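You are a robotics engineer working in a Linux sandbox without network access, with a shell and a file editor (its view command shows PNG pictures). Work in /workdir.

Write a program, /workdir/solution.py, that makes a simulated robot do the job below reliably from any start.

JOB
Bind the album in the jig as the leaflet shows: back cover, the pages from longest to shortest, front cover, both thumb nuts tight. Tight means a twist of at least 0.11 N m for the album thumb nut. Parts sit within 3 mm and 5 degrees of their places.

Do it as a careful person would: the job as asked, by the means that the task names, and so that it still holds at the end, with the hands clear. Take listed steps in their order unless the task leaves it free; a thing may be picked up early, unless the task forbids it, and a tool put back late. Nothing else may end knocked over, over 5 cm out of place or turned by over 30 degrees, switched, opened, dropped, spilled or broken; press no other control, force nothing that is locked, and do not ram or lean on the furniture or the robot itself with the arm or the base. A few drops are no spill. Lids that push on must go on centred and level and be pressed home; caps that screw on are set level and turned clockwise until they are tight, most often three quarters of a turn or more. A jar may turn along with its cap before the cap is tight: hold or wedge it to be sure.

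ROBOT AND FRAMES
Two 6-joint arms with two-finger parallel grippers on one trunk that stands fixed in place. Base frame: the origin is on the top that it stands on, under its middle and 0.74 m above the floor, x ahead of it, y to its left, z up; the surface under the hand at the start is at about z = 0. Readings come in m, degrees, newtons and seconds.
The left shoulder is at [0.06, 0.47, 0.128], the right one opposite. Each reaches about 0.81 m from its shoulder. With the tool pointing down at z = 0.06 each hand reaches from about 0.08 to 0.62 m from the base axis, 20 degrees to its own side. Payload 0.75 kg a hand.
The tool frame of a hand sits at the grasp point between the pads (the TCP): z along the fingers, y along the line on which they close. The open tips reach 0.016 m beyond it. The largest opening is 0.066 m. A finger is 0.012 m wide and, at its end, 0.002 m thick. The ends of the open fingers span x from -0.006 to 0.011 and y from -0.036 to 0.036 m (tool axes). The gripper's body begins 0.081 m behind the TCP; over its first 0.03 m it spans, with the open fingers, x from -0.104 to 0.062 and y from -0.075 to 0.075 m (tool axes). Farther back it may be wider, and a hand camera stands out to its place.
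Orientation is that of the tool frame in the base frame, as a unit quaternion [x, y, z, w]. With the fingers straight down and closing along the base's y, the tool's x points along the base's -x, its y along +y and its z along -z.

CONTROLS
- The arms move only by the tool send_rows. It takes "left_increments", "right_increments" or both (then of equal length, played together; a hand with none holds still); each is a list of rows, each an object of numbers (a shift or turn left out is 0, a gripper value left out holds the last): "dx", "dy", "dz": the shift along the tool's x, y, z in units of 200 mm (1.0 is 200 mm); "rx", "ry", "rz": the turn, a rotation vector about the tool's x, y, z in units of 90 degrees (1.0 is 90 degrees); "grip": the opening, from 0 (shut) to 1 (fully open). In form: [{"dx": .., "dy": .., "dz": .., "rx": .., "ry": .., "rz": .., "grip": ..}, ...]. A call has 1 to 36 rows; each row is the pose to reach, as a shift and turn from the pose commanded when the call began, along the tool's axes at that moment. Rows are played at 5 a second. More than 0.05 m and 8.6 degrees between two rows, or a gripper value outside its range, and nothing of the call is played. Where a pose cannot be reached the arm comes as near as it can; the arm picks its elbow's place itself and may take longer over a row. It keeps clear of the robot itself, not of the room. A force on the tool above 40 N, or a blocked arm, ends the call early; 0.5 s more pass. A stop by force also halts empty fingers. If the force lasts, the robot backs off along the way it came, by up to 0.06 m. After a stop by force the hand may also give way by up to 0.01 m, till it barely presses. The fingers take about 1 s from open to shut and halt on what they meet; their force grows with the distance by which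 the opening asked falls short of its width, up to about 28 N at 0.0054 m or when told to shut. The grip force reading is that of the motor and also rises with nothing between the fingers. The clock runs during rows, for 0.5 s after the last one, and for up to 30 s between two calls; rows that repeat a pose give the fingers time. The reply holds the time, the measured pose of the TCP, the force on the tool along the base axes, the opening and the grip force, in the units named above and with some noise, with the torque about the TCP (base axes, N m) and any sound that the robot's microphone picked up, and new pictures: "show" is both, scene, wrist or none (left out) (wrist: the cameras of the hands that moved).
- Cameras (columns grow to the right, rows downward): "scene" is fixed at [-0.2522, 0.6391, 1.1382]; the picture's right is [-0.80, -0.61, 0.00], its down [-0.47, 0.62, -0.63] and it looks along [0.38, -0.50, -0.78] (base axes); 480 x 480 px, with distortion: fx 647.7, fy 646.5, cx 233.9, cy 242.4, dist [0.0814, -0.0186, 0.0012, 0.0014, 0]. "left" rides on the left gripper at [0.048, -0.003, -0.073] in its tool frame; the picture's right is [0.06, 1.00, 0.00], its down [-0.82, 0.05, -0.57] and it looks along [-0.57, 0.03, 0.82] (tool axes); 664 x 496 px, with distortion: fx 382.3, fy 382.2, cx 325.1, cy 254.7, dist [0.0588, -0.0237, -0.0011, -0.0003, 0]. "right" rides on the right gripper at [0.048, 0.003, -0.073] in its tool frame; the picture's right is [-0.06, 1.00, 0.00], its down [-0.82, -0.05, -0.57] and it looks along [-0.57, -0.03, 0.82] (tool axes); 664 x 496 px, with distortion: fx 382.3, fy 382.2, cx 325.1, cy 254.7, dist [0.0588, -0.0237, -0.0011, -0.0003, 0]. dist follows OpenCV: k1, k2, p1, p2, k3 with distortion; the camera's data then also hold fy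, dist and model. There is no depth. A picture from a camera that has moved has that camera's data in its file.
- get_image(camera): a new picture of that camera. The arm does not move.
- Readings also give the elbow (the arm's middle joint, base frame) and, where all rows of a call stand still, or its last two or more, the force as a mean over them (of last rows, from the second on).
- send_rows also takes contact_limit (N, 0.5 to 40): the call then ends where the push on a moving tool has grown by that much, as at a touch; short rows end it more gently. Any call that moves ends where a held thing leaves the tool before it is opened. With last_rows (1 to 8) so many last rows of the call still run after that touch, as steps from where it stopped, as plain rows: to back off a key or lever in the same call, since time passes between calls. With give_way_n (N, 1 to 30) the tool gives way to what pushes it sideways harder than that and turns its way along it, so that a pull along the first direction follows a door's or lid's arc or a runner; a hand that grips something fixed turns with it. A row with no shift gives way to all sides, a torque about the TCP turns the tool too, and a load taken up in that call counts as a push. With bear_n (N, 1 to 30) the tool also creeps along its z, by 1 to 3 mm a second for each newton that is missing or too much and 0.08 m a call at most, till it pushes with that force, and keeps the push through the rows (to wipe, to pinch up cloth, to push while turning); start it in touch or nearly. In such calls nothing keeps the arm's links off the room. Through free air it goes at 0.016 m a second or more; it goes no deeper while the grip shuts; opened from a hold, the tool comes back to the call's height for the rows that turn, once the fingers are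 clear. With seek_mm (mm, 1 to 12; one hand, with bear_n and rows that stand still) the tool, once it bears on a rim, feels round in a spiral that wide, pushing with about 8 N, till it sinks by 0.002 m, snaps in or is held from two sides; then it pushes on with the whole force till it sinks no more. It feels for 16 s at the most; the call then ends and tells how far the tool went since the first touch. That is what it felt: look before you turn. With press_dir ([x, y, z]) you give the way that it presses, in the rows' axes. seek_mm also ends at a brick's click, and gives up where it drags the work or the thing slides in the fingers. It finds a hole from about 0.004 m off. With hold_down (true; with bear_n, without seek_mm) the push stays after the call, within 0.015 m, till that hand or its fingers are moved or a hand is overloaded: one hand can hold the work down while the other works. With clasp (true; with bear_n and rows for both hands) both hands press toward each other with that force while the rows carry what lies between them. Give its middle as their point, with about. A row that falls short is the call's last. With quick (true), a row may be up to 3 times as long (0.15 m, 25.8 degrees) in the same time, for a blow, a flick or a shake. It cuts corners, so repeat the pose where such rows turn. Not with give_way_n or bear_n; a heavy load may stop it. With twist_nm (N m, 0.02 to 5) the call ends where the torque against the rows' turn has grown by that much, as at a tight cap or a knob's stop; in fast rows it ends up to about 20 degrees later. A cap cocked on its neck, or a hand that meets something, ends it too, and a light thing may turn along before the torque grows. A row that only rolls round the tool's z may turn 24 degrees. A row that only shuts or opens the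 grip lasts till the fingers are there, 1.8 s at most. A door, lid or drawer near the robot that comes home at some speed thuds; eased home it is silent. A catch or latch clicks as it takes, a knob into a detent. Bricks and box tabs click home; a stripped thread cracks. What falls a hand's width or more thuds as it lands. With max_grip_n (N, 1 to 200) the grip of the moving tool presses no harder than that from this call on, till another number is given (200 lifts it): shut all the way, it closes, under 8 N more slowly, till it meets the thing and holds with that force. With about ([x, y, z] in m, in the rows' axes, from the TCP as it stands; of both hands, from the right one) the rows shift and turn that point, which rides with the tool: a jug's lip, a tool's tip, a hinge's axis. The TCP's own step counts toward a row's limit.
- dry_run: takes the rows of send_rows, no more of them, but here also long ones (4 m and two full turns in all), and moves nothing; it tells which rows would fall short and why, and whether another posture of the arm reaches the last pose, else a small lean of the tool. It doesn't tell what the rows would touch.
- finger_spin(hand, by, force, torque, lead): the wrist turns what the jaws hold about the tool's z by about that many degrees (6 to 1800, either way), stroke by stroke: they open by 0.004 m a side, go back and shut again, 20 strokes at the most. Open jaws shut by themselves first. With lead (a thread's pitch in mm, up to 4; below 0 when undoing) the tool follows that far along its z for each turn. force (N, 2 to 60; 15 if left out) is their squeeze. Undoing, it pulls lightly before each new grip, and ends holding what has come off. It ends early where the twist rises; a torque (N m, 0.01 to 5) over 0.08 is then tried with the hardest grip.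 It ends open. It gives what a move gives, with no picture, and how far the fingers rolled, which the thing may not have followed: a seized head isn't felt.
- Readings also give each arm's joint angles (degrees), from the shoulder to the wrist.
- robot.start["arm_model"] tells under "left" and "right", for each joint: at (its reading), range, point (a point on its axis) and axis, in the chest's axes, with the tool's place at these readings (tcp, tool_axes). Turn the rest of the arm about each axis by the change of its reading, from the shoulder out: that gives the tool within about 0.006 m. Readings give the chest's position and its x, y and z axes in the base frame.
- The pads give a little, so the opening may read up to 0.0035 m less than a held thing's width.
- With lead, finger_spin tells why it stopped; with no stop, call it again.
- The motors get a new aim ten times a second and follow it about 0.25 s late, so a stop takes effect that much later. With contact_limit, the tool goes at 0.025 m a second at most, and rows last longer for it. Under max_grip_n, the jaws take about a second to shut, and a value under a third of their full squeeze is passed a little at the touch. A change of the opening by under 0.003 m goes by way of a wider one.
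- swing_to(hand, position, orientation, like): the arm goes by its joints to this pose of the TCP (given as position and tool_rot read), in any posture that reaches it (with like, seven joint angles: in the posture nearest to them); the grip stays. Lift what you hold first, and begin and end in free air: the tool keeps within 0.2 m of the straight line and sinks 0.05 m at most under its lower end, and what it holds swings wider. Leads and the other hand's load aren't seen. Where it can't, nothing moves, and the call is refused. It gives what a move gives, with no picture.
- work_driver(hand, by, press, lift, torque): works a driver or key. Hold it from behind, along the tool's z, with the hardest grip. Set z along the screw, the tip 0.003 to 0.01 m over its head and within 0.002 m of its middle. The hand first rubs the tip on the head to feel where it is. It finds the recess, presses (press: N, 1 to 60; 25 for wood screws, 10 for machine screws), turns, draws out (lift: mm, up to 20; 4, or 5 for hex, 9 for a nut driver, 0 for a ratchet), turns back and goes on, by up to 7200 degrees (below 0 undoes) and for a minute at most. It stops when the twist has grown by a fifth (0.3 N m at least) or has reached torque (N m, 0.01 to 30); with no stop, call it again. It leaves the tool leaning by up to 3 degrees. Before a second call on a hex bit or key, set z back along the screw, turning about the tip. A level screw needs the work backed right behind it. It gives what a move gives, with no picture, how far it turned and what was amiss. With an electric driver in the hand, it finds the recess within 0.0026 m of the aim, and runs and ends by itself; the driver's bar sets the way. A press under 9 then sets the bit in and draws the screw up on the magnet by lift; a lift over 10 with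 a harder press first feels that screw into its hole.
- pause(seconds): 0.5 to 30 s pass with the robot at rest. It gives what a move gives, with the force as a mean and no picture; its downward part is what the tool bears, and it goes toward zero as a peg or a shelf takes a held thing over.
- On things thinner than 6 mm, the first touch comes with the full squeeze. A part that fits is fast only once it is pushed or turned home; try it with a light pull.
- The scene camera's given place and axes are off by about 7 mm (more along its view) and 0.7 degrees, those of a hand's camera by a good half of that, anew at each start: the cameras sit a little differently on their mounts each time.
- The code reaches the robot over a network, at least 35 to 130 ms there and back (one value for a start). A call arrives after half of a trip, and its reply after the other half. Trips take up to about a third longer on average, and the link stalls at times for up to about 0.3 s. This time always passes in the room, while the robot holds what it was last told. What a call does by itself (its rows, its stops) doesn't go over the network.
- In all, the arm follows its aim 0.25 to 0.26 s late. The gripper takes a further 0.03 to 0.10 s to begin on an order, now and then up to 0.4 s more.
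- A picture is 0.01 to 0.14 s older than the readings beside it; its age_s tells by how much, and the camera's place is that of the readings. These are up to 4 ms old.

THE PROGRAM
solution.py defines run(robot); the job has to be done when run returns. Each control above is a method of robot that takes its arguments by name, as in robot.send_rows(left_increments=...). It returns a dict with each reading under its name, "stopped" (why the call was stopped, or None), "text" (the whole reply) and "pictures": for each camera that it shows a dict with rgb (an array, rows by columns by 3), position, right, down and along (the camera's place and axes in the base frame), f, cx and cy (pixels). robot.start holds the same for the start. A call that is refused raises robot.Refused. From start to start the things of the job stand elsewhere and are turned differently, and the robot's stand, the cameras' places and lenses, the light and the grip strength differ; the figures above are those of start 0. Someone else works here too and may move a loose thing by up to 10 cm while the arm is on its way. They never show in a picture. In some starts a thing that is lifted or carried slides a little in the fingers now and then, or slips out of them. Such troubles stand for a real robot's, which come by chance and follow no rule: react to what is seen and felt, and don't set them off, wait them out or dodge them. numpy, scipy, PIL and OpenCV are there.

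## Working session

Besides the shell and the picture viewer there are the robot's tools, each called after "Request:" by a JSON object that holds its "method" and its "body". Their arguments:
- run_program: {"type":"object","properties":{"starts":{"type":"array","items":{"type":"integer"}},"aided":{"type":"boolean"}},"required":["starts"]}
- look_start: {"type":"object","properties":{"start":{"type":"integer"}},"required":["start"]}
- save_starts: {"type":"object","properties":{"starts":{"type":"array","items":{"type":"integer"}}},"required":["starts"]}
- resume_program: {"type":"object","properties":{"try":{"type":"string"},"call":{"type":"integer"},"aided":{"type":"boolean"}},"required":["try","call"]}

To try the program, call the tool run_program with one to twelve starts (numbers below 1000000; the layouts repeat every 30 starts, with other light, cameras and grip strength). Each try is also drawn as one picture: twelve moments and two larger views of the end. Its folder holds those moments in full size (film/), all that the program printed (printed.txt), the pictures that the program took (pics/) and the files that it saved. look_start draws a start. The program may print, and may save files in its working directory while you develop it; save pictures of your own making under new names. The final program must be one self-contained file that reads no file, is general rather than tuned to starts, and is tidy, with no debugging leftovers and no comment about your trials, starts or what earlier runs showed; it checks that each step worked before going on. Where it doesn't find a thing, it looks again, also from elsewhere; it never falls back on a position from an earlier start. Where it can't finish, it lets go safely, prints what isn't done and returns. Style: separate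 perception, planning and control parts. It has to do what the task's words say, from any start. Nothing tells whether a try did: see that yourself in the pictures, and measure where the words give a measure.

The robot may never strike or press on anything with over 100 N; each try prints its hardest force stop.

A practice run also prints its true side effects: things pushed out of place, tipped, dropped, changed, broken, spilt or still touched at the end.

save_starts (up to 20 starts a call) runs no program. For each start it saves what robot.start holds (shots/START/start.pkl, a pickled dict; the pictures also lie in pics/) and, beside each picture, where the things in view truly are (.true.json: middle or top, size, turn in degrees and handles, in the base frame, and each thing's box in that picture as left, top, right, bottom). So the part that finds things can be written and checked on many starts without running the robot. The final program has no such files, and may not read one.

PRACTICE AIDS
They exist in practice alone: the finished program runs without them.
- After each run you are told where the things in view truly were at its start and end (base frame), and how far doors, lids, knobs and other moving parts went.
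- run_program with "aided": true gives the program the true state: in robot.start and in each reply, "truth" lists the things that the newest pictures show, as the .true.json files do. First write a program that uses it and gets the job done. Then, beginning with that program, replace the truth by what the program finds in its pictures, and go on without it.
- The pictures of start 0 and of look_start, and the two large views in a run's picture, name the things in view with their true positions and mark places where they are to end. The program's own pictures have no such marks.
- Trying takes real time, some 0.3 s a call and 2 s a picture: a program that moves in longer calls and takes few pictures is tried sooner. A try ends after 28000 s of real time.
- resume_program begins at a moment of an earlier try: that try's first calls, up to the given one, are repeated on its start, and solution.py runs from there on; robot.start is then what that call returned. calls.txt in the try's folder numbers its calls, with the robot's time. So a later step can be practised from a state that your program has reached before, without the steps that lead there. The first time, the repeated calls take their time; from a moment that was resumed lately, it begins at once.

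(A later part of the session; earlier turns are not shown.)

```bash
cd /workdir && cat src/10_geometry.py src/20_things.py
```

```text
from itertools import product

import cv2
import numpy as np
from scipy.optimize import least_squares
from scipy.spatial import ConvexHull
from scipy.spatial.transform import Rotation

MM = 0.001
DEG = np.pi / 180


# ======================================================================================
# Geometry: poses are 4 x 4 matrices (or stacks of them), in metres and radians
# ======================================================================================

inv = np.linalg.inv


def pose(rot=np.eye(3), pos=(0, 0, 0)):
    t = np.zeros(np.broadcast_shapes(np.shape(rot)[:-2], np.shape(pos)[:-1]) + (4, 4))
    t[..., :3, :3], t[..., :3, 3], t[..., 3, 3] = rot, pos, 1
    return t


def shift(x=0.0, y=0.0, z=0.0):
    return pose(pos=(x, y, z))


def turn(axis, angle):
    i, j = {"x": (1, 2), "y": (2, 0), "z": (0, 1)}[axis]
    t = np.zeros(np.shape(angle) + (4, 4)) + np.eye(4)
    t[..., i, i] = t[..., j, j] = np.cos(angle)
    t[..., j, i], t[..., i, j] = np.sin(angle), -np.sin(angle)
    return t


def level(x, y, z, heading):
    return shift(x, y, z) @ turn("z", heading)


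def step(v):
    """The pose that is shifted by v[:3] and turned by the rotation vector v[3:]."""
    v = np.array(v, float)
    return pose(Rotation.from_rotvec(v[..., 3:]).as_matrix(), v[..., :3])


def unstep(t):
    return np.concatenate([t[..., :3, 3], Rotation.from_matrix(t[..., :3, :3].copy()).as_rotvec()], -1)


def apply(t, points):
    return np.asarray(points, float) @ t[:3, :3].T + t[:3, 3]


def unit(v):
    return v / (np.linalg.norm(v, axis=-1, keepdims=True) + 1e-12)


def heading_of(t):
    return np.arctan2(t[1, 0], t[0, 0])


def flat(t, z=0.0):
    """The level pose at this height, right under or over a pose."""
    return level(*t[:2, 3], z, heading_of(t))


def raised(t, height):
    return shift(z=height) @ t


def lean_of(t):
    return np.arccos(np.clip(abs(t[2, 2]), 0, 1))


def is_upright(t):
    return t[2, 2] > np.cos(45 * DEG)


def distance(a, b):
    return np.linalg.norm(a[:3, 3] - b[:3, 3])


def spread(xy, z, tilt, yaw):
    """Standard deviations of a pose, given in millimetres and degrees."""
    return np.array([xy * MM, xy * MM, z * MM, tilt * DEG, tilt * DEG, yaw * DEG])


def hand_pose(x, y, z, heading, pitch=0.0):
    """Fingers down, the camera facing along the heading; a pitch swings the fingers that way."""
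    return level(x, y, z, heading) @ turn("y", np.pi - pitch)


class Kinematics:
    """Closed-form model of one arm, with the link lengths and joint senses of its arm_model."""

    JOINTS = [0, 1, 3, 4, 5, 6]

    def __init__(self, model, chest):
        at = np.array(model["at"])[self.JOINTS] * DEG
        points = np.array(model["point"])[self.JOINTS] + chest
        axes = np.array(model["axis"])[self.JOINTS]
        tcp = np.array(model["tcp"]) + chest
        for k in range(6):
            back = shift(*points[k]) @ step(np.r_[0, 0, 0, -at[k] * unit(axes[k])]) @ shift(*-points[k])
            points[k + 1:], tcp = apply(back, points[k + 1:]), apply(back, tcp)
            axes[k + 1:] = axes[k + 1:] @ back[:3, :3].T
        self.sense = np.sign(axes[range(6), [2, 1, 1, 2, 1, 2]])
        self.limits = np.array(model["range"])[self.JOINTS].T * DEG
        self.shoulder = points[1]
        self.upper = np.hypot(*(points[2] - points[1])[[0, 2]])
        self.crook = np.arctan2(*(points[2] - points[1])[[0, 2]])
        self.fore = np.linalg.norm(points[4] - points[2])
        self.hand = np.linalg.norm(tcp - points[4])

    def forward(self, q):
        a = (q * self.sense).T
        return (shift(*self.shoulder) @ turn("z", a[0]) @ turn("y", a[1] + self.crook) @ shift(z=self.upper)
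                @ turn("y", a[2] - self.crook) @ shift(z=self.fore)
                @ turn("z", a[3]) @ turn("y", a[4]) @ turn("z", a[5]) @ shift(z=self.hand))

    def inverse(self, t):
        """The elbow-up joint angles of a pose; beyond the arm's length, those of the stretched arm."""
        x, y, z = np.moveaxis(t[..., :3, 3] - self.hand * t[..., :3, 2] - self.shoulder, -1, 0)
        stretch = (x ** 2 + y ** 2 + z ** 2 - self.upper ** 2 - self.fore ** 2) / (2 * self.upper * self.fore)
        swing, bend = np.arctan2(y, x), np.arccos(np.clip(stretch, -1, 1))
        lift = (np.arctan2(np.hypot(x, y), z) - self.crook
                - np.arctan2(self.fore * np.sin(bend), self.upper + self.fore * np.cos(bend)))
        r = np.moveaxis(turn("y", -lift - bend - self.crook) @ turn("z", -swing) @ t, (-2, -1), (0, 1))
        wrist = [np.arctan2(r[1, 2], r[0, 2]), np.arccos(np.clip(r[2, 2], -1, 1)), np.arctan2(r[2, 1], -r[2, 0])]
        return np.stack([swing, lift, bend + self.crook] + wrist, -1) * self.sense


# ======================================================================================
# The things of the job. Each has its origin in the middle of its underside.
# ======================================================================================

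SHEETS = [("back cover", "brown", 176 * MM), ("purple page", "purple", 168 * MM), ("blue page", "blue", 158 * MM),
          ("green page", "green", 148 * MM), ("yellow page", "gold", 138 * MM), ("orange page", "orange", 128 * MM),
          ("red page", "red", 118 * MM), ("front cover", "cream", 108 * MM)]
SHEET_WIDTH, PAGE_THICKNESS, BACK_THICKNESS = 56 * MM, 3 * MM, 4.5 * MM
HOLES_FROM_END, HOLES_FROM_MIDDLE, HOLE_RADIUS = (24 * MM, 84 * MM), 19 * MM, 3.85 * MM
POST_RADIUS, THREAD_START, POST_TOP, THREAD_PITCH = 3 * MM, 23 * MM, 35 * MM, 1 * MM
NUT_RADIUS, NUT_HEIGHT, NUT_FACE, NUT_BORE = 10.6 * MM, 14 * MM, 10.05 * MM, 3.26 * MM
COLLAR_RADIUS, COLLAR_HEIGHT = 7.5 * MM, 4 * MM
BED_WIDTH, BED_TOP, RAIL_TOP, BOARD_TOP = 38 * MM, 22.2 * MM, 16 * MM, 6 * MM


class Solid:
    """A convex body of one material, or of None where it mirrors what is around it."""

    def __init__(self, material, points):
        self.material, self.points = material, np.array(points, float)
        self.planes = np.unique(ConvexHull(self.points).equations.round(9), axis=0)

    def moved(self, t):
        return Solid(self.material, apply(t, self.points))

    def hit(self, origins, directions):
        """How far along each ray the body begins; infinite where the ray misses it."""
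        slope = directions @ self.planes[:, :3].T
        height = origins @ self.planes[:, :3].T + self.planes[:, 3]
        along = -height / np.where(slope == 0, 1e-12, slope)
        enter = np.where(slope < 0, along, -np.inf).max(-1)
        leave = np.where(slope >= 0, along, np.inf).min(-1)
        return np.where((enter < leave) & (enter > 0), enter, np.inf)


def box(xs, ys, zs):
    return [(x, y, z) for x in xs for y in ys for z in zs]


def circle(x, y, z, radius, count=32):
    angles = np.arange(count) * 2 * np.pi / count
    return np.c_[x + radius * np.cos(angles), y + radius * np.sin(angles), np.full(count, z)]


class Thing:
    """Some solids. While they are found they have a landmark; else their pose is only where they were last.

    Home is where it was last picked up, other than from the album.
    Holes are (x, y, z, radius) in its top or underside; a negative radius stands for the rim of a round face.
    The seat is the height at which it lies in the finished album. Once it is the album's top, it
    carries the rest of the album under it, and the posts (x, y) are where they come through it."""

    def __init__(self, name, solids, holes=(), seat=0.0, is_round=False):
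        self.name, self.solids, self.holes = name, list(solids), list(holes)
        self.seat, self.is_round = seat, is_round
        self.under, self.posts = [], np.zeros((0, 2))
        self.landmark, self.last_pose, self.home = None, None, None

    @property
    def pose(self):
        return self.landmark.pose if self.landmark else self.last_pose

    def lose(self):
        self.landmark, self.last_pose = None, self.pose

    def corners(self):
        return np.vstack([solid.points for solid in self.solids + self.under])

    def ground(self):
        """The level pose right under its middle, at the height of its lowest corner."""
        corners = apply(self.pose, self.corners())
        return level(*corners.mean(0)[:2], corners[:, 2].min(), 0)


def binding_points(sheet):
    """The middles (x, y) of a sheet's two holes or posts, the one near its flush end first."""
    return np.array([(sheet.solids[0].points[:, 0].min() + x, HOLES_FROM_MIDDLE) for x in HOLES_FROM_END])


def make_post():
    foot, thread, neck = (circle(0, 0, z, POST_RADIUS, 16) for z in (BACK_THICKNESS, THREAD_START, POST_TOP - 3 * MM))
    tip = circle(0, 0, POST_TOP, POST_RADIUS / 2, 16)
    return Thing("post", [Solid(None, np.vstack([foot, thread])), Solid("gold", np.vstack([thread, neck, tip]))])


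def make_sheet(number, name, material, length):
    thickness = PAGE_THICKNESS if number else BACK_THICKNESS
    plate = box((-length / 2, length / 2), (-SHEET_WIDTH / 2, SHEET_WIDTH / 2), (0, thickness))
    sheet = Thing(name, [Solid(material, plate)], seat=BED_TOP + BACK_THICKNESS + number * PAGE_THICKNESS - thickness)
    if number:
        sheet.holes = [(x, y, thickness, HOLE_RADIUS) for x, y in binding_points(sheet)]
    else:
        sheet.posts = binding_points(sheet)
        sheet.solids += [solid.moved(shift(x, y)) for x, y in sheet.posts for solid in make_post().solids]
    return sheet


def make_nut(name):
    def brass(*rings):
        return Solid("gold", np.vstack([circle(0, 0, z, radius) for z, radius in rings]))

    head = brass((COLLAR_HEIGHT, NUT_RADIUS), (NUT_HEIGHT - 1 * MM, NUT_RADIUS), (NUT_HEIGHT, NUT_FACE))
    collar = brass((0, COLLAR_RADIUS), (NUT_HEIGHT / 2, COLLAR_RADIUS))
    rims = [(NUT_HEIGHT, NUT_BORE), (NUT_HEIGHT, -NUT_FACE), (0, NUT_BORE), (0, -COLLAR_RADIUS)]
    seat = BED_TOP + BACK_THICKNESS + (len(SHEETS) - 1) * PAGE_THICKNESS
    return Thing(name, [head, collar], [(0, 0, z, radius) for z, radius in rims], seat, is_round=True)


def make_jig():
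    def wood(*boxes):
        return Solid("wood", np.vstack([box(*spans) for spans in boxes]) * MM)

    solids = [wood([(-88, 88), (-BED_WIDTH / 2 / MM, BED_WIDTH / 2 / MM), (10.2, BED_TOP / MM)])]
    for e in (-1, 1):
        solids.append(wood([(89.1 * e, 97.2 * e), (-36.1, 36.1), (10.2, 25.9)],
                           [(90.2 * e, 97.2 * e), (-36.1, 36.1), [27]]))
        for s in (-1, 1):
            solids.append(wood([(76.4 * e, 89.1 * e), (28.9 * s, 36.1 * s), (10.2, 25.9)],
                               [(76.4 * e, 89.1 * e), (30 * s, 36.1 * s), [27]]))
    jig = Thing("jig", solids)
    jig.under = [Solid("grey", np.array(box((-100, 100), (-42, 42), (0, 10))) * MM)]
    return jig
```

```bash
cd /workdir && cat src/30_perception.py
```

```text
# ======================================================================================
# Perception: materials by colour, things by their shape, poses by their outlines
# ======================================================================================

# The two ends of each material's range of tints (warmth, purpleness), after white balance.
TINTS = {"grey": ((-0.05, 0.0), (0.03, 0.0)), "cream": ((0.13, -0.04), (0.19, -0.04)),
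         "brown": ((0.40, 0.025), (0.55, 0.025)), "wood": ((0.38, -0.05), (0.55, -0.075)),
         "purple": ((-0.08, 0.30), (-0.12, 0.44)), "blue": ((-0.45, 0.04), (-0.68, 0.0)),
         "green": ((-0.08, -0.35), (-0.18, -0.48)), "gold": ((0.60, -0.17), (1.25, -0.54)),
         "orange": ((0.92, -0.06), (1.30, -0.22)), "red": ((0.68, 0.36), (0.97, 0.56))}
UNSEEN = -1
NUMBERS = {None: UNSEEN, **{name: k for k, name in enumerate(TINTS)}}

# A finger's outline in the tool frame, y counted from its pad: back edge, tip, front edge.
FINGER = np.array([(14.45, 13.6, -10.35), (8.4, 0.8, 19.4), (8.1, 0, 17.05), (-0.9, -0.1, 16.8),
                   (-17.9, 4.6, -30.35)]) * MM


def tint_of(rgb):
    r, g, b = np.moveaxis(np.log(rgb + 4.0), -1, 0)
    return np.stack([(r - b) / np.sqrt(2), (r + b - 2 * g) / np.sqrt(6)], -1)


def tint_table():
    """The nearest material for every tint, in steps of 0.01 from -2."""
    grid = np.stack(np.meshgrid(*[np.arange(400) * 0.01 - 2] * 2, indexing="ij"), -1) * (1, 2)
    gaps = []
    for a, b in np.array(list(TINTS.values())) * (1, 2):
        along = np.clip((grid - a) @ (b - a) / ((b - a) @ (b - a)), 0, 1)
        gaps.append(np.linalg.norm(grid - a - along[..., None] * (b - a), axis=-1))
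    return np.argmin(gaps, 0).astype(np.int16)


TINT_TABLE = tint_table()


def finger_outline(gap, side):
    return (FINGER + (0, gap / 2, 0)) * (1, side, 1)


class View:
    """One picture of a hand's camera, without its distortion."""

    def __init__(self, picture):
        self.lens = np.array([[picture["f"], 0, picture["cx"]], [0, picture["fy"], picture["cy"]], [0, 0, 1]])
        self.rgb = cv2.undistort(picture["rgb"], self.lens, np.array(picture["dist"])).astype(np.float32)
        frame = np.pad(np.full(np.array(self.rgb.shape[:2]) - 8, 255, np.uint8), 4)
        self.border = cv2.undistort(frame, self.lens, np.array(picture["dist"])) < 255
        self.labels, self.unsure = None, None

    def white(self):
        """The tint and the brightness of the bare table."""
        tint, light = tint_of(self.rgb), self.rgb.mean(-1)
        plain = (np.linalg.norm(tint, axis=-1) < 0.25) & (light > 50)
        plain &= light > np.median(light[plain])
        return np.r_[np.median(tint[plain], 0), np.median(light[plain])]

    def sort_materials(self, white, tool, gap):
        """Gives each pixel its material, but for the fingers; tool is their pose in the camera's frame.

        In deep shade and in glare it is unsure whether a pixel is cream."""
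        smooth = cv2.GaussianBlur(self.rgb, (0, 0), 0.7)
        cell = np.clip((tint_of(smooth) - white[:2] + 2.005) * 100, 0, 399).astype(int)
        labels = TINT_TABLE[cell[..., 0], cell[..., 1]]
        grey, cream, wood = NUMBERS["grey"], NUMBERS["cream"], NUMBERS["wood"]
        light = smooth.mean(-1) / white[2]
        glare = smooth[..., :2].min(-1) > 235
        unsure = np.isin(labels, (cream, wood)) & (light < 0.5) | glare
        labels[(labels == wood) & glare] = NUMBERS["gold"]
        labels[(labels == cream) & (light < 0.35) | (smooth.max(-1) < 0.16 * white[2])] = grey
        labels[(labels == grey) & (light > 1.4)] = cream
        self.unsure = unsure & (labels != cream)
        hidden = self.border.astype(np.uint8)
        for side in (-1, 1):
            p = self.project(apply(tool, finger_outline(gap, side)))
            far = [p[3] + 900 * unit(p[4] - p[3]), p[1] + 900 * unit(p[0] - p[1])]
            edge = np.vstack([p[1:4], far]).round().astype(np.int32)
            cv2.fillPoly(hidden, [edge], 1)
            cv2.polylines(hidden, [edge], True, 1, 7)
        self.labels = np.where(hidden, UNSEEN, labels).astype(np.int16)

    def project(self, points):
        pixels = points @ self.lens.T
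        return pixels[..., :2] / np.maximum(pixels[..., 2:], 1e-4)

    def rays(self, pixels):
        return np.concatenate([pixels, np.ones_like(pixels[..., :1])], -1) @ inv(self.lens).T

    def colours_at(self, pixels):
        return cv2.remap(self.rgb, pixels.astype(np.float32), None, cv2.INTER_LINEAR)

    def labels_at(self, pixels, sought=None):
        """The materials of some pixels; UNSEEN where it can't be told whether they are of the sought one."""
        column, row = np.moveaxis(np.clip(pixels.round(), 0, np.array(self.labels.shape[::-1]) - 1).astype(int), -1, 0)
        return np.where(self.unsure[row, column] & (sought == NUMBERS["cream"]), UNSEEN, self.labels[row, column])


def cast(placed, origins, directions):
    """Depth, material and number of the first thing that each ray meets; placed lists (thing, pose)."""
    depth = np.full(np.broadcast_shapes(np.shape(origins), np.shape(directions))[:-1], np.inf)
    material, owner = np.zeros(depth.shape, int), np.full(depth.shape, -1)
    for number, (thing, at) in enumerate(placed):
        start, way = apply(inv(at), origins), directions @ at[:3, :3]
        for solid in thing.solids + thing.under:
            along = solid.hit(start, way)
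            first = along < depth
            depth[first], material[first], owner[first] = along[first], NUMBERS[solid.material], number
    return depth, material, owner


def silhouette(view, solid, at):
    """Points along the edge of a solid as the camera sees it, and the way that the edge runs there."""
    p = apply(at, solid.points)
    near = 10 * MM
    front, behind = p[p[:, 2] > near], p[p[:, 2] <= near]
    if len(front) < 3:
        return np.zeros((0, 3)), np.zeros((0, 3))
    a, b = front[:, None], behind[None]
    p = np.vstack([front, (a + (b - a) * (near - a[..., 2:]) / (b[..., 2:] - a[..., 2:])).reshape(-1, 3)])
    hull = p[cv2.convexHull(view.project(p).astype(np.float32), returnPoints=False)[:, 0]]
    points, ways = [], []
    for a, b in zip(hull, np.roll(hull, -1, 0)):
        count = max(1, int(np.linalg.norm(b - a) / max(1.5 * MM, (a[2] + b[2]) / 150)))
        points += [a + (b - a) * (k + 0.5) / count for k in range(count)]
        ways += [unit(b - a)] * count
    return np.array(points), np.array(ways)


def edge_normals(view, points, ways):
    pixels = view.project(points)
    along = unit(view.project(points + 0.1 * MM * ways) - pixels)
    return pixels, np.c_[along[:, 1], -along[:, 0]]


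def outline(view, thing, at, others):
    """Where the thing should stand out from another material: points, pixels, normals, material and slack.

    A narrow side face may be as light as the top or as dark as the shade below it. There the edge is
    expected half way up the side, with more slack. A nut's knurled side has more slack too."""
    parts = [silhouette(view, solid, at) + (solid,) for solid in thing.solids if solid.material]
    points = np.vstack([p for p, _, _ in parts])
    material, top = np.vstack([np.tile((NUMBERS[solid.material], solid.points[:, 2].max()), (len(p), 1))
                               for p, _, solid in parts]).T
    pixels, normals = edge_normals(view, points, np.vstack([w for _, w, _ in parts]))
    sides = pixels + np.array([-0.3, -2.5, 0.3, 2.5])[:, None, None] * normals
    depth, seen, owner = cast([(thing, at)] + others, np.zeros(3), view.rays(sides))
    keep = ((owner[:2] == 0) & (seen[:2] == material) & (seen[2:] != material) & (seen[2:] != UNSEEN)).all(0)
    keep &= (abs(depth[0] - points[:, 2]) < 4 * MM) & (view.labels_at(sides) != UNSEEN).all(0)
    keep &= view.labels_at(sides[1], material) != UNSEEN
    points = apply(inv(at), points)
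    side = ((pixels - view.project(apply(at, np.c_[points[:, :2], top]))) * normals).sum(1)
    side[(side < 0) | (side > 6) | thing.is_round] = 0
    points[:, 2] += np.where(side > 0, top - points[:, 2], 0) / 2
    pixels = view.project(apply(at, points))
    slack = np.hypot(1, side + thing.is_round * 0.6 * MM * view.lens[0, 0] / at[2, 3])
    return points[keep], pixels[keep], normals[keep], material[keep], slack[keep]


def profiles(pixels, normals, reach):
    """Three lines of pixels across each edge, in half-pixel steps."""
    across = np.arange(-reach, reach + 0.1, 0.5)
    lines = pixels[:, None] + normals[:, None] * across[:, None]
    return across, [lines + k * normals[:, None, ::-1] * (1, -1) for k in (-1, 0, 1)]


def slopes_of(view, lines):
    colours = sum(view.colours_at(line) for line in lines) / len(lines)
    return np.gradient(colours, axis=1)


def peak_near(across, strength, middle, half_width):
    window = np.clip(middle[:, None] + np.arange(-half_width, half_width + 1), 0, len(across) - 1)
    weight = np.take_along_axis(np.maximum(strength, 0), window, 1) ** 3 + 1e-9
    return (weight * across[window]).sum(1) / weight.sum(1)


def find_edges(view, pixels, normals, material, reach):
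    """How far out along each normal the material ends, and whether it clearly does."""
    across, lines = profiles(pixels, normals, reach + 3)
    labels = np.array([view.labels_at(line) for line in lines])
    own = (labels == material[:, None]).mean(0)
    foreign = ((labels != material[:, None]) & (labels != UNSEEN)).mean(0)
    inside, outside = [np.cumsum(np.c_[np.zeros(len(pixels)), share], 1) for share in (own, foreign)]
    k = np.arange(6, len(across) - 6)
    clear = (inside[:, k - 1] - inside[:, k - 6] + outside[:, k + 7] - outside[:, k + 2]) / 5 - 1
    best = np.argmax(clear - 0.1 * abs(across[k]) / reach, 1)
    strength = np.linalg.norm(slopes_of(view, lines), axis=-1)
    window = k[best][:, None] + np.arange(-4, 5)
    steepest = k[best] - 4 + np.take_along_axis(strength, window, 1).argmax(1)
    return peak_near(across, strength, steepest, 3), clear.max(1) > 0.5


def find_rims(view, thing, at, others, reach):
    """The rims that face the camera: points, pixels found, normals and slack. Brass may be light or dark."""
    counts = [16 if hole[3] > 0 else 48 for hole in thing.holes]
    local = np.vstack([circle(*hole, count) for hole, count in zip(thing.holes, counts)])
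    ways = np.vstack([np.roll(circle(0, 0, 0, 1, count), -count // 4, 0) for count in counts]) @ at[:3, :3].T
    points = apply(at, local)
    pixels, normals = edge_normals(view, points, ways)
    across, lines = profiles(pixels, normals, reach + 1.5)
    darkening = -slopes_of(view, lines).sum(-1)
    if thing.is_round:
        darkening = abs(darkening)
    steepest = 3 + darkening[:, 3:-3].argmax(1)
    keep = (darkening.max(1) > 8) & (view.labels_at(lines[1]) != UNSEEN).all(1)
    keep &= cast(others, np.zeros(3), view.rays(pixels))[0] > points[:, 2] - 1 * MM
    keep &= unit(points) @ at[:3, 2] * np.where(local[:, 2] > 0, -1, 1) > 0.25
    found = pixels + normals * peak_near(across, darkening, steepest, 3)[:, None]
    return local[keep], found[keep], normals[keep], np.full(keep.sum(), 0.6 if thing.is_round else 1.3)


def pose_slopes(view, at, points, normals):
    """How each point moves along its normal when the thing takes a small step in its own frame."""
    seen = apply(at, points)
    pixels = view.project(seen)
    pull = (np.c_[normals, -(normals * pixels).sum(1)] @ view.lens / seen[:, 2:]) @ at[:3, :3]
    return pixels, np.c_[pull, np.cross(points, pull)]


class Fit:
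    """A thing's pose in the camera's frame, drawn from an expected pose onto its outline in the picture."""

    EDGE_ERROR, INDEPENDENT_EDGES = 0.35, 20

    def __init__(self, view, thing, expected, doubt, others=(), reaches=(12, 6, 3, 2)):
        self.at, self.share, self.count, self.in_view = expected, 0.0, 0, 0
        for reach in reaches:
            points, pixels, normals, material, slack = outline(view, thing, self.at, list(others))
            self.in_view = self.in_view or len(points)
            if len(points) < 12:
                self.share, self.count = 0.0, 0
                return
            offsets, clear = find_edges(view, pixels, normals, material, reach + 1)
            edges = [a[clear] for a in (points, pixels + normals * offsets[:, None], normals, slack)]
            if reach <= 3 and thing.holes:
                rims = find_rims(view, thing, self.at, list(others), reach)
                edges = [np.concatenate(pair) for pair in zip(edges, rims)]
            errors = self.draw(view, expected, doubt, *edges, max(0.6, reach / 4))
            judged = errors if thing.is_round else errors[:clear.sum()]
            self.count = int((abs(judged) < 1.5).sum())
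            self.share = self.count / (len(judged) + (~clear).sum())

    def draw(self, view, expected, doubt, points, found, normals, slack, scale):
        weight = 1 / ((self.EDGE_ERROR * slack) ** 2 * max(1, len(points) / self.INDEPENDENT_EDGES))
        for loosen in (4, 3, 2, 1.5, 1, 1):
            pixels, slopes = pose_slopes(view, self.at, points, normals)
            errors = ((found - pixels) * normals).sum(1)
            weighted = slopes.T * weight / (1 + (errors / (scale * loosen * slack)) ** 2) ** 2
            self.information, self.pull = weighted @ slopes, weighted @ errors
            self.linearised = self.at
            back = unstep(inv(self.at) @ expected) / doubt ** 2
            self.at = self.at @ step(np.linalg.solve(self.information + np.diag(doubt ** -2), self.pull + back))
        self.doubt = np.sqrt(np.diag(inv(self.information + np.diag(doubt ** -2))))
        return errors / slack


def fit_nut(view, nut, upright, doubt, others):
    """The best fit of a nut that lies about where it would stand in this pose: upright, upside down or on its side."""
    def fit(at, doubt):
        return Fit(view, nut, upright @ at, doubt, others, (20, 12, 6, 3, 2))

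    lying = shift(z=NUT_RADIUS) @ turn("z", np.arange(8) * 45 * DEG) @ turn("y", np.pi / 2) @ shift(z=-NUT_HEIGHT / 2)
    fits = [fit(np.eye(4), doubt)]
    if np.linalg.norm(upright[:3, 3]) < 300 * MM:
        fits.append(fit(shift(z=NUT_HEIGHT) @ turn("y", np.pi), doubt))
        fits += [fit(at, np.r_[doubt[2::-1], np.array([20, 2, 1]) * DEG]) for at in lying]
    return max(fits, key=lambda one: one.share + one.count / 200 + 0.1 * (one is fits[0]))


def fit_fingers(shots, mount):
    """The camera's place on the hand, from the fingers' dark outlines in (view, gap) pairs."""
    stretches = ((1, 0, 0.05, 0.7), (3, 2, 0.15, 0.85), (4, 3, 0.3, 0.97))
    tool = inv(mount)
    for reach in (30, 20, 8, 4, 3):
        edges = []
        for view, gap in shots:
            for side in (-1, 1):
                p = finger_outline(gap, side)
                points = np.array([p[a] + (p[b] - p[a]) * f for a, b, *span in stretches
                                   for f in np.linspace(*span, 14)])
                ways = np.repeat([unit(p[b] - p[a]) * side for a, b, *_ in stretches], 14, 0)
                pixels, normals = edge_normals(view, apply(tool, points), ways @ tool[:3, :3].T)
                across, lines = profiles(pixels, normals, reach + 2)
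                light = sum(view.colours_at(line) for line in lines).max(-1) / len(lines)
                rise = np.where(light[:, :-4] < 85, light[:, 4:] - light[:, :-4], 0)
                found = pixels + normals * peak_near(across[2:-2], rise, rise.argmax(1), 2)[:, None]
                keep = (rise.max(1) > 25) & ((found > 15) & (found < np.array(view.rgb.shape[1::-1]) - 15)).all(1)
                edges.append((view, points[keep], found[keep], normals[keep]))

        def errors(offset):
            return np.concatenate([((view.project(apply(shift(*offset) @ inv(mount), points)) - found) * normals).sum(1)
                                   for view, points, found, normals in edges] + [offset / (4 * MM)])

        offset = least_squares(errors, (tool - inv(mount))[:3, 3], loss="cauchy", f_scale=max(0.5, reach / 6),
                               x_scale=MM).x
        tool = shift(*offset) @ inv(mount)
    return inv(tool)


WORK_AREA, MAP_CELL = np.array([(-0.02, -0.66), (0.54, 0.66)]), 2.5 * MM


def map_points(height):
    x, y = np.meshgrid(*[np.arange(low, high, MAP_CELL) for low, high in WORK_AREA.T], indexing="ij")
    return np.stack([x, y, np.full(x.shape, height)], -1)


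def search(view, camera, thing, floor, count=2):
    """The level poses at which the thing's shape, seen from above, best matches the picture's materials."""
    bare = Thing(thing.name, thing.solids)
    radius = np.linalg.norm(bare.corners()[:, :2], axis=1).max() + 8 * MM
    cells = int(radius / MAP_CELL)
    span = np.arange(-cells, cells + 1) * MAP_CELL
    above = np.stack(list(np.meshgrid(span, span, indexing="ij")) + [np.ones((len(span),) * 2)], -1)
    depth, shape, _ = cast([(bare, np.eye(4))], above, np.array([0, 0, -1.0]))
    seen = apply(inv(camera), map_points(floor + 1 - np.median(depth[shape > 0])))
    materials = np.unique(shape[shape > 0])
    labels = np.where(seen[..., 2] > 20 * MM, view.labels_at(view.project(seen), materials[0]), UNSEEN)
    rows, columns = np.nonzero(cv2.blur(np.isin(labels, materials).astype(np.float32), (4, 4)) > 0.7)
    if len(rows) == 0:
        return []
    top, left = max(0, rows.min() - cells), max(0, columns.min() - cells)
    labels = labels[top:rows.max() + cells + 1, left:columns.max() + cells + 1]
    border = (cv2.dilate((shape > 0).astype(np.uint8), np.ones((5, 5))) > 0) & (shape == 0)
    layers = [(labels == m, 1.5 * (shape == m) - 1.5 * border) for m in materials]
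    layers.append((labels != UNSEEN, -0.5 * (shape > 0)))
    headings = [0] if thing.is_round else np.arange(0, 180, 6)
    scores = []
    for heading in headings:
        spin = cv2.getRotationMatrix2D((cells, cells), heading, 1)
        scores.append(sum(cv2.filter2D(image.astype(np.float32), -1,
                                       cv2.warpAffine(kernel.astype(np.float32), spin, kernel.shape),
                                       borderType=cv2.BORDER_CONSTANT) for image, kernel in layers))
    scores, found = np.array(scores) / (shape > 0).sum(), []
    for _ in range(count):
        k, row, column = np.unravel_index(scores.argmax(), scores.shape)
        if scores[k, row, column] > 0.45:
            x, y = WORK_AREA[0] + MAP_CELL * np.array([top + row, left + column])
            found.append((scores[k, row, column], level(x, y, floor, headings[k] * DEG)))
        scores[:, max(0, row - 8):row + 9, max(0, column - 8):column + 9] = 0
    return found


def marks_shown(view, sheet, at):
    """How plainly a sheet's posts, its holes or the longer sheet under it appear where this pose puts them, 0 to 1."""
    def labels(*points):
        return view.labels_at(view.project(apply(at, np.vstack(points))))

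    if not sheet.holes:
        posts = [np.linspace((x, y, THREAD_START), (x, y, POST_TOP - 2 * MM), 8) for x, y in sheet.posts]
        return np.mean(labels(*posts) == NUMBERS["gold"])
    if sheet.under:
        x = sheet.solids[0].points[:, 0].max() + 5 * MM
        return np.mean(labels(np.linspace((x, -20 * MM, 0), (x, 20 * MM, 0), 16)) == NUMBERS[sheet.under[0].material])
    holes = labels(*[circle(x, y, z / 2, radius / 3, 8) for x, y, z, radius in sheet.holes])
    return np.mean((holes != UNSEEN) & (holes != NUMBERS[sheet.solids[0].material]))
```

```bash
cd /workdir && cat src/40_calibration.py src/45_scene.py
```

```text
# ======================================================================================
# Perception: the arms' errors and the things' places, fitted together to all that was seen
# ======================================================================================

class ArmModel:
    """Where an arm's fingers and camera truly are for given joint readings."""

    # Joint offsets, sag of shoulder and elbow, shift of the base, step from the flange to the fingers.
    DOUBT = np.r_[np.array([3, 3, 3, 5, 5, 5, 0.5, 0.5]) * DEG, [2 * MM] * 3, spread(1.5, 1.5, 0.5, 0.5)]

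    def __init__(self, kinematics, mount):
        self.kinematics, self.mount = kinematics, mount
        self.errors = np.zeros(len(self.DOUBT))

    def offsets(self, q, errors):
        angles = q * self.kinematics.sense
        upper, fore = np.sin(angles[..., 1]), np.sin(angles[..., 1] + angles[..., 2])
        sag = np.zeros(q.shape)
        sag[..., 1], sag[..., 2] = errors[6] * (upper + fore), errors[7] * fore
        return errors[:6] + sag

    def tool(self, q, change=0.0):
        errors = self.errors + change
        return shift(*errors[8:11]) @ self.kinematics.forward(q + self.offsets(q, errors)) @ step(errors[11:])

    def camera(self, q, change=0.0):
        return self.tool(q, change) @ self.mount

    def readings_for(self, tool):
        true = self.kinematics.inverse(shift(*-self.errors[8:11]) @ tool @ inv(step(self.errors[11:])))
        return true - self.offsets(true - self.errors[:6], self.errors)


class Landmark:
    """The pose of a thing while it rests. If it lies flat, floor is at what height, within a doubt."""

    def __init__(self, at, floor=None, doubt=0.1 * MM):
        self.pose, self.floor, self.doubt = at, floor, doubt


class Sighting:
    """What one fit tells about a landmark's pose in a camera's frame."""

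    def __init__(self, model, q, landmark, fit):
        self.model, self.q, self.landmark, self.at = model, q, landmark, fit.linearised
        blur = 0.2 + 1.2 * np.linalg.norm(self.at[:3, 3])
        soften = inv(np.eye(6) + fit.information * spread(blur, blur, 0.15, 0.15) ** 2)
        values, vectors = np.linalg.eigh(soften @ fit.information)
        root = np.sqrt(np.maximum(values, 1e-6))
        self.root, self.bias = root[:, None] * vectors.T, vectors.T @ soften @ fit.pull / root
        self.misfit = 0.0


def calibrate(sightings, rounds=3):
    """Refines the arms' errors and the landmarks' poses by robust Gauss-Newton steps."""
    models = list({id(s.model): s.model for s in sightings}.values())
    landmarks = list({id(s.landmark): s.landmark for s in sightings}.values())
    size = len(ArmModel.DOUBT)
    first = size * len(models)
    for _ in range(rounds):
        normal = np.diag(np.r_[np.zeros(first), np.tile(spread(50, 50, 10, 10) ** -2, len(landmarks))])
        pull = np.zeros(len(normal))
        for m, model in enumerate(models):
            own = np.arange(m * size, (m + 1) * size)
            normal[own, own] += ArmModel.DOUBT ** -2
            pull[own] -= model.errors / ArmModel.DOUBT ** 2
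            group = [s for s in sightings if s.model is model]
            q, seen, poses = [np.array(a) for a in zip(*[(s.q, s.at, s.landmark.pose) for s in group])]
            gaps = np.stack([unstep(inv(model.camera(q, change[:size]) @ seen) @ poses @ step(change[size:]))
                             for change in 1e-7 * np.eye(size + 7, size + 6, -1)], -1)
            for s, gap in zip(group, gaps):
                error = s.root @ gap[:, 0] - s.bias
                s.misfit = np.linalg.norm(error)
                slopes = s.root @ (gap[:, 1:] - gap[:, :1]) / 1e-7
                columns = np.r_[own, first + 6 * landmarks.index(s.landmark) + np.arange(6)]
                weight = 1 / np.hypot(1, s.misfit / 3)
                normal[np.ix_(columns, columns)] += weight * slopes.T @ slopes
                pull[columns] -= weight * slopes.T @ error
        for k, landmark in enumerate(landmarks):
            if landmark.floor is not None:
                columns = first + 6 * k + np.arange(6)
                up, height = landmark.pose[2, :3], landmark.pose[2, 3]
                slopes = np.array([[*up, 0, 0, 0], [0, 0, 0, up[2], 0, -up[0]], [0, 0, 0, 0, up[2], -up[1]]])
                weighted = slopes.T / np.array([landmark.doubt, 0.05 * DEG, 0.05 * DEG]) ** 2
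                normal[np.ix_(columns, columns)] += weighted @ slopes
                pull[columns] -= weighted @ (height - landmark.floor, up[1], -up[0])
        change = np.linalg.solve(normal, pull)
        for m, model in enumerate(models):
            model.errors = model.errors + change[m * size:(m + 1) * size]
        for k, landmark in enumerate(landmarks):
            landmark.pose = landmark.pose @ step(change[first + 6 * k:first + 6 * k + 6])


class Shot:
    """A picture, with the arm and the joint readings at which it was taken."""

    def __init__(self, model, q, view):
        self.model, self.q, self.view = model, q, view

    def camera(self):
        return self.model.camera(self.q)


class Scene:
    """What is known of the things. The album is known by its top: first the jig, then the sheet put in last."""

    def __init__(self):
        self.sheets = [make_sheet(number, *sheet) for number, sheet in enumerate(SHEETS)]
        self.nuts = [make_nut("first thumb nut"), make_nut("second thumb nut")]
        self.album = make_jig()
        self.things = [self.album] + self.sheets + self.nuts
        self.sightings = []
        self.held, self.held_at = None, None
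        self.on_post = {}           # for each nut that sits on a post, the number of that post

    def placed(self, thing):
        """The other things that rest somewhere, with their poses."""
        return [(other, other.pose) for other in self.things if other is not thing and other.landmark]

    def around(self, shot, thing):
        """The other things and their poses in the camera's frame."""
        to_camera = inv(shot.camera())
        placed = [(other, to_camera @ at) for other, at in self.placed(thing)]
        if self.held and self.held is not thing:
            placed.append((self.held, inv(shot.model.mount) @ self.held_at))
        return placed

    def candidates(self, shot, thing, floor, doubt):
        """The fits that a search of the picture leads to, as (score, fit), the best first."""
        others, found = self.around(shot, thing), []
        for score, rough in search(shot.view, shot.camera(), thing, floor, 4 if thing.is_round else 2):
            rough = inv(shot.camera()) @ rough
            if thing.is_round:
                fit = fit_nut(shot.view, thing, rough, doubt, others)
                plain = fit.count > (60 if lean_of(shot.camera() @ fit.at) < 45 * DEG else 40)
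            else:
                fit, marks = self.fit_either_way(shot, thing, rough, doubt, others)
                plain = fit.count > 60 and marks > 0.2
            if plain and fit.share > 0.72:
                found.append((score + fit.share, fit))
        return sorted(found, key=lambda pair: -pair[0])

    def fit_either_way(self, shot, thing, rough, doubt, others):
        """Fits a long thing this or the other way round; also tells how plainly it lies that way."""
        def lies_as_before(at):
            play = spread(120, 20, 15, 40) if thing is self.album else spread(10, 20, 15, 8)
            return thing.pose is not None and (abs(unstep(inv(thing.pose) @ shot.camera() @ at)) < play).all()

        fits = [Fit(shot.view, thing, rough @ turn("z", flip), doubt, others, (20, 12, 6, 3, 2))
                for flip in ((0, np.pi) if thing in self.sheets else (0,))]
        if len(fits) == 1:
            return fits[0], 1.0
        shown = [(marks_shown(shot.view, thing, fit.at) + lies_as_before(fit.at) / 3) * fit.share for fit in fits]
        return fits[int(np.argmax(shown))], abs(shown[0] - shown[1])

    def first_sight(self, shots):
        """Finds the jig and the sheets while the arms' errors are still unknown, and so calibrates the arms."""
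        landmarks = []
        for thing in [self.album] + self.sheets:
            floor = 0.0 if thing is self.album else RAIL_TOP
            found = [(score, shot, fit) for shot in shots
                     for score, fit in self.candidates(shot, thing, floor, spread(10, 20, 6, 6))[:1]]
            if not found:
                continue
            _, shot, fit = max(found, key=lambda entry: entry[0])
            landmark = Landmark(shot.camera() @ fit.at, floor)
            landmarks.append((thing, landmark))
            for _, shot, fit in found:
                if thing is self.album and (inv(landmark.pose) @ shot.camera() @ fit.at)[0, 0] < 0:
                    fit = Fit(shot.view, thing, fit.at @ turn("z", np.pi), spread(10, 20, 6, 6), reaches=(3, 2))
                gap = inv(landmark.pose) @ shot.camera() @ fit.at
                if np.linalg.norm(gap[:2, 3]) < 90 * MM and gap[0, 0] > np.cos(25 * DEG):
                    self.sightings.append(Sighting(shot.model, shot.q, landmark, fit))
        if self.sightings:
            calibrate(self.sightings, 12)
            self.sightings = [s for s in self.sightings if s.misfit < 10]
            calibrate(self.sightings)
        for thing, landmark in landmarks:
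            if any(s.landmark is landmark for s in self.sightings):
                thing.landmark = landmark

    def found_at(self, shot, thing, fit):
        """Gives the thing a new place, with a floor if it lies flat at the height of one."""
        at = shot.camera() @ fit.at
        floor = min((0.0, BOARD_TOP, RAIL_TOP), key=lambda height: abs(height - at[2, 3]))
        if thing is self.album:
            thing.landmark = Landmark(at, thing.seat)
        elif thing.is_round:
            thing.landmark = Landmark(at, at[2, 3] if lean_of(at) < 45 * DEG else None, 10 * MM)
        else:
            thing.landmark = Landmark(at, floor if abs(floor - at[2, 3]) < 2 * MM and lean_of(at) < 2 * DEG else None)
        self.sightings.append(Sighting(shot.model, shot.q, thing.landmark, fit))

    def find(self, shot, thing):
        """Searches the picture for a thing whose place is not known."""
        if thing is self.album:
            tries = [(thing.seat, spread(6, 2, 1, 6))]
        elif thing.is_round:
            tries = [(BOARD_TOP, spread(6, 3, 1, 1)), (thing.seat, spread(6, 5, 1, 1))]
        else:
            tries = [(10 * MM, spread(8, 10, 6, 6)), (45 * MM, spread(8, 10, 8, 6))]
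        for floor, doubt in tries:
            for _, fit in self.candidates(shot, thing, floor, doubt):
                at = shot.camera() @ fit.at
                if -5 * MM < at[2, 3] < 75 * MM and (not thing.is_round or self.may_be_nut(shot, thing, at)):
                    self.found_at(shot, thing, fit)
                    calibrate(self.sightings, 2)
                    return True
        return False

    def may_be_nut(self, shot, nut, at):
        """Whether something round at this pose neither floats in the air nor is the other nut."""
        other = self.nuts[1 - self.nuts.index(nut)]
        if apply(at, nut.corners())[:, 2].min() > RAIL_TOP + 10 * MM and not self.over_album(at):
            return False
        if other is self.held:
            place = shot.model.tool(shot.q) @ self.held_at
        elif other.landmark or other in self.on_post:
            place = other.pose
        else:
            return True
        sight, other_sight = [(point - shot.camera())[:3, 3] for point in (at, place)]
        return np.linalg.norm(np.cross(unit(sight), other_sight)) > 1.5 * NUT_RADIUS

    def notice(self, shot, afresh=None):
        """Checks every thing that should be in the picture, and returns those that were seen.

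        The place of the thing given as afresh is taken from this picture alone."""
        camera, seen, gone = shot.camera(), [], []
        for thing, at in self.placed(None):
            doubt = spread(4, 2, 1, 3) if thing.landmark.floor is not None else spread(4, 4, 3, 3)
            fit = Fit(shot.view, thing, inv(camera) @ at, doubt, self.around(shot, thing))
            if fit.share > 0.65 and fit.count >= (45 if thing.is_round else 25):
                if thing is afresh:
                    self.found_at(shot, thing, fit)
                else:
                    self.sightings.append(Sighting(shot.model, shot.q, thing.landmark, fit))
                seen.append((thing, fit, self.sightings[-1]))
            elif fit.share < 0.4 and fit.in_view > (25 if thing.is_round else 60):
                gone.append(thing)
        if seen:
            calibrate(self.sightings)
        moved = [entry for entry in seen if entry[2].misfit > 8]
        for thing, fit, sighting in moved:
            self.sightings.remove(sighting)
            self.found_at(shot, thing, fit)
        if moved:
            calibrate(self.sightings)
        for thing in gone:
            thing.lose()
        seen = [entry[0] for entry in seen] + [thing for thing in gone if self.find(shot, thing)]
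        if self.album in seen and len(self.album.posts):
            self.measure_posts(shot)
        return seen

    def measure_posts(self, shot):
        """Corrects where the posts stand within the play of the top sheet's holes."""
        album, post = self.album, make_post()
        top = inv(shot.camera()) @ album.pose
        others = self.around(shot, album) + [(Thing(album.name, album.solids[:1]), top)]
        posts = album.posts.copy()
        for k, (x, y) in enumerate(posts):
            fit = Fit(shot.view, post, top @ shift(x, y, BED_TOP - album.seat), spread(0.8, 0.1, 0.1, 0.1), others,
                      (6, 3, 2))
            if fit.share > 0.7 and fit.count >= 11 and np.linalg.norm(fit.at[:3, 3]) < 200 * MM:
                posts[k] = (inv(top) @ fit.at)[:2, 3]
        self.set_posts(posts, 1.3 * MM)

    def set_posts(self, posts, play):
        middles = binding_points(self.album)
        off = posts - middles
        self.album.posts = middles + unit(off) * np.minimum(np.linalg.norm(off, axis=1, keepdims=True), play)

    def post_tips(self):
        album = self.album
        return apply(album.pose, [(x, y, BED_TOP + POST_TOP - album.seat) for x, y in album.posts])

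    def over_album(self, at):
        """Whether a thing at this pose lies on the album or leans on it."""
        if self.album.pose is None:
            return False
        return distance(flat(at), flat(self.album.pose)) < 90 * MM and at[2, 3] > RAIL_TOP + 3 * MM

    def post_under(self, nut):
        """The number of the post that a nut sits on, or None."""
        if nut.landmark and is_upright(nut.pose):
            off = nut.pose[:3, 3] - self.post_tips()
            for number, (x, y, z) in enumerate(off):
                if np.hypot(x, y) < 4 * MM and z < -2 * MM:
                    return number
        return None

    def check_held(self, shot):
        """Measures how the held thing lies in the fingers; False if it is not seen there."""
        thing = self.held
        expected, others = inv(shot.model.mount) @ self.held_at, self.around(shot, thing)
        for doubt, reaches in ((spread(3, 2, 2, 2), (12, 6, 3, 2)), (spread(8, 5, 8, 5), (45, 30, 20, 12, 6, 3, 2))):
            fit = Fit(shot.view, thing, expected, doubt, others, reaches)
            if fit.share > 0.7 and fit.count >= 25 and lean_of(inv(expected) @ fit.at) < 35 * DEG:
                self.held_at = shot.model.mount @ fit.at
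                return True
        return False

    def check_attitude(self, shot, nut):
        """Whether a close picture confirms which way up a nut lies; if not, the nut gets its new pose."""
        fit = fit_nut(shot.view, nut, inv(shot.camera()) @ nut.ground(), spread(3, 3, 1, 1), self.around(shot, nut))
        if fit.share < 0.72 or is_upright(inv(nut.pose) @ shot.camera() @ fit.at):
            return True
        self.found_at(shot, nut, fit)
        return False

    def check_at(self, shot, thing, at):
        """Looks for a thing that was let go at this pose."""
        fit = Fit(shot.view, thing, inv(shot.camera()) @ at, spread(3, 3, 2, 2), self.around(shot, thing),
                  (20, 12, 6, 3, 2))
        if fit.share > 0.72 and fit.count > (45 if thing.is_round else 60):
            self.found_at(shot, thing, fit)
        return thing.landmark is not None

    def put_on_top(self, sheet, place):
        """Makes a sheet that is seen to be seated the album's top; place is where it was meant to lie."""
        old, at = self.album, level(*sheet.pose[:2, 3], sheet.seat, heading_of(sheet.pose))
        sheet.under = [solid.moved(shift(z=-sheet.seat) @ inv(flat(place)) @ flat(old.pose) @ shift(z=old.seat))
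                       for solid in old.solids + old.under]
        sheet.landmark.floor = sheet.seat
        self.things.remove(old)
        self.album = sheet
        posts = apply(inv(at) @ place, np.c_[binding_points(sheet), [0, 0]])
        self.set_posts(posts[:, :2], 0.5 * MM if sheet.holes else 0)
        calibrate(self.sightings, 2)
```

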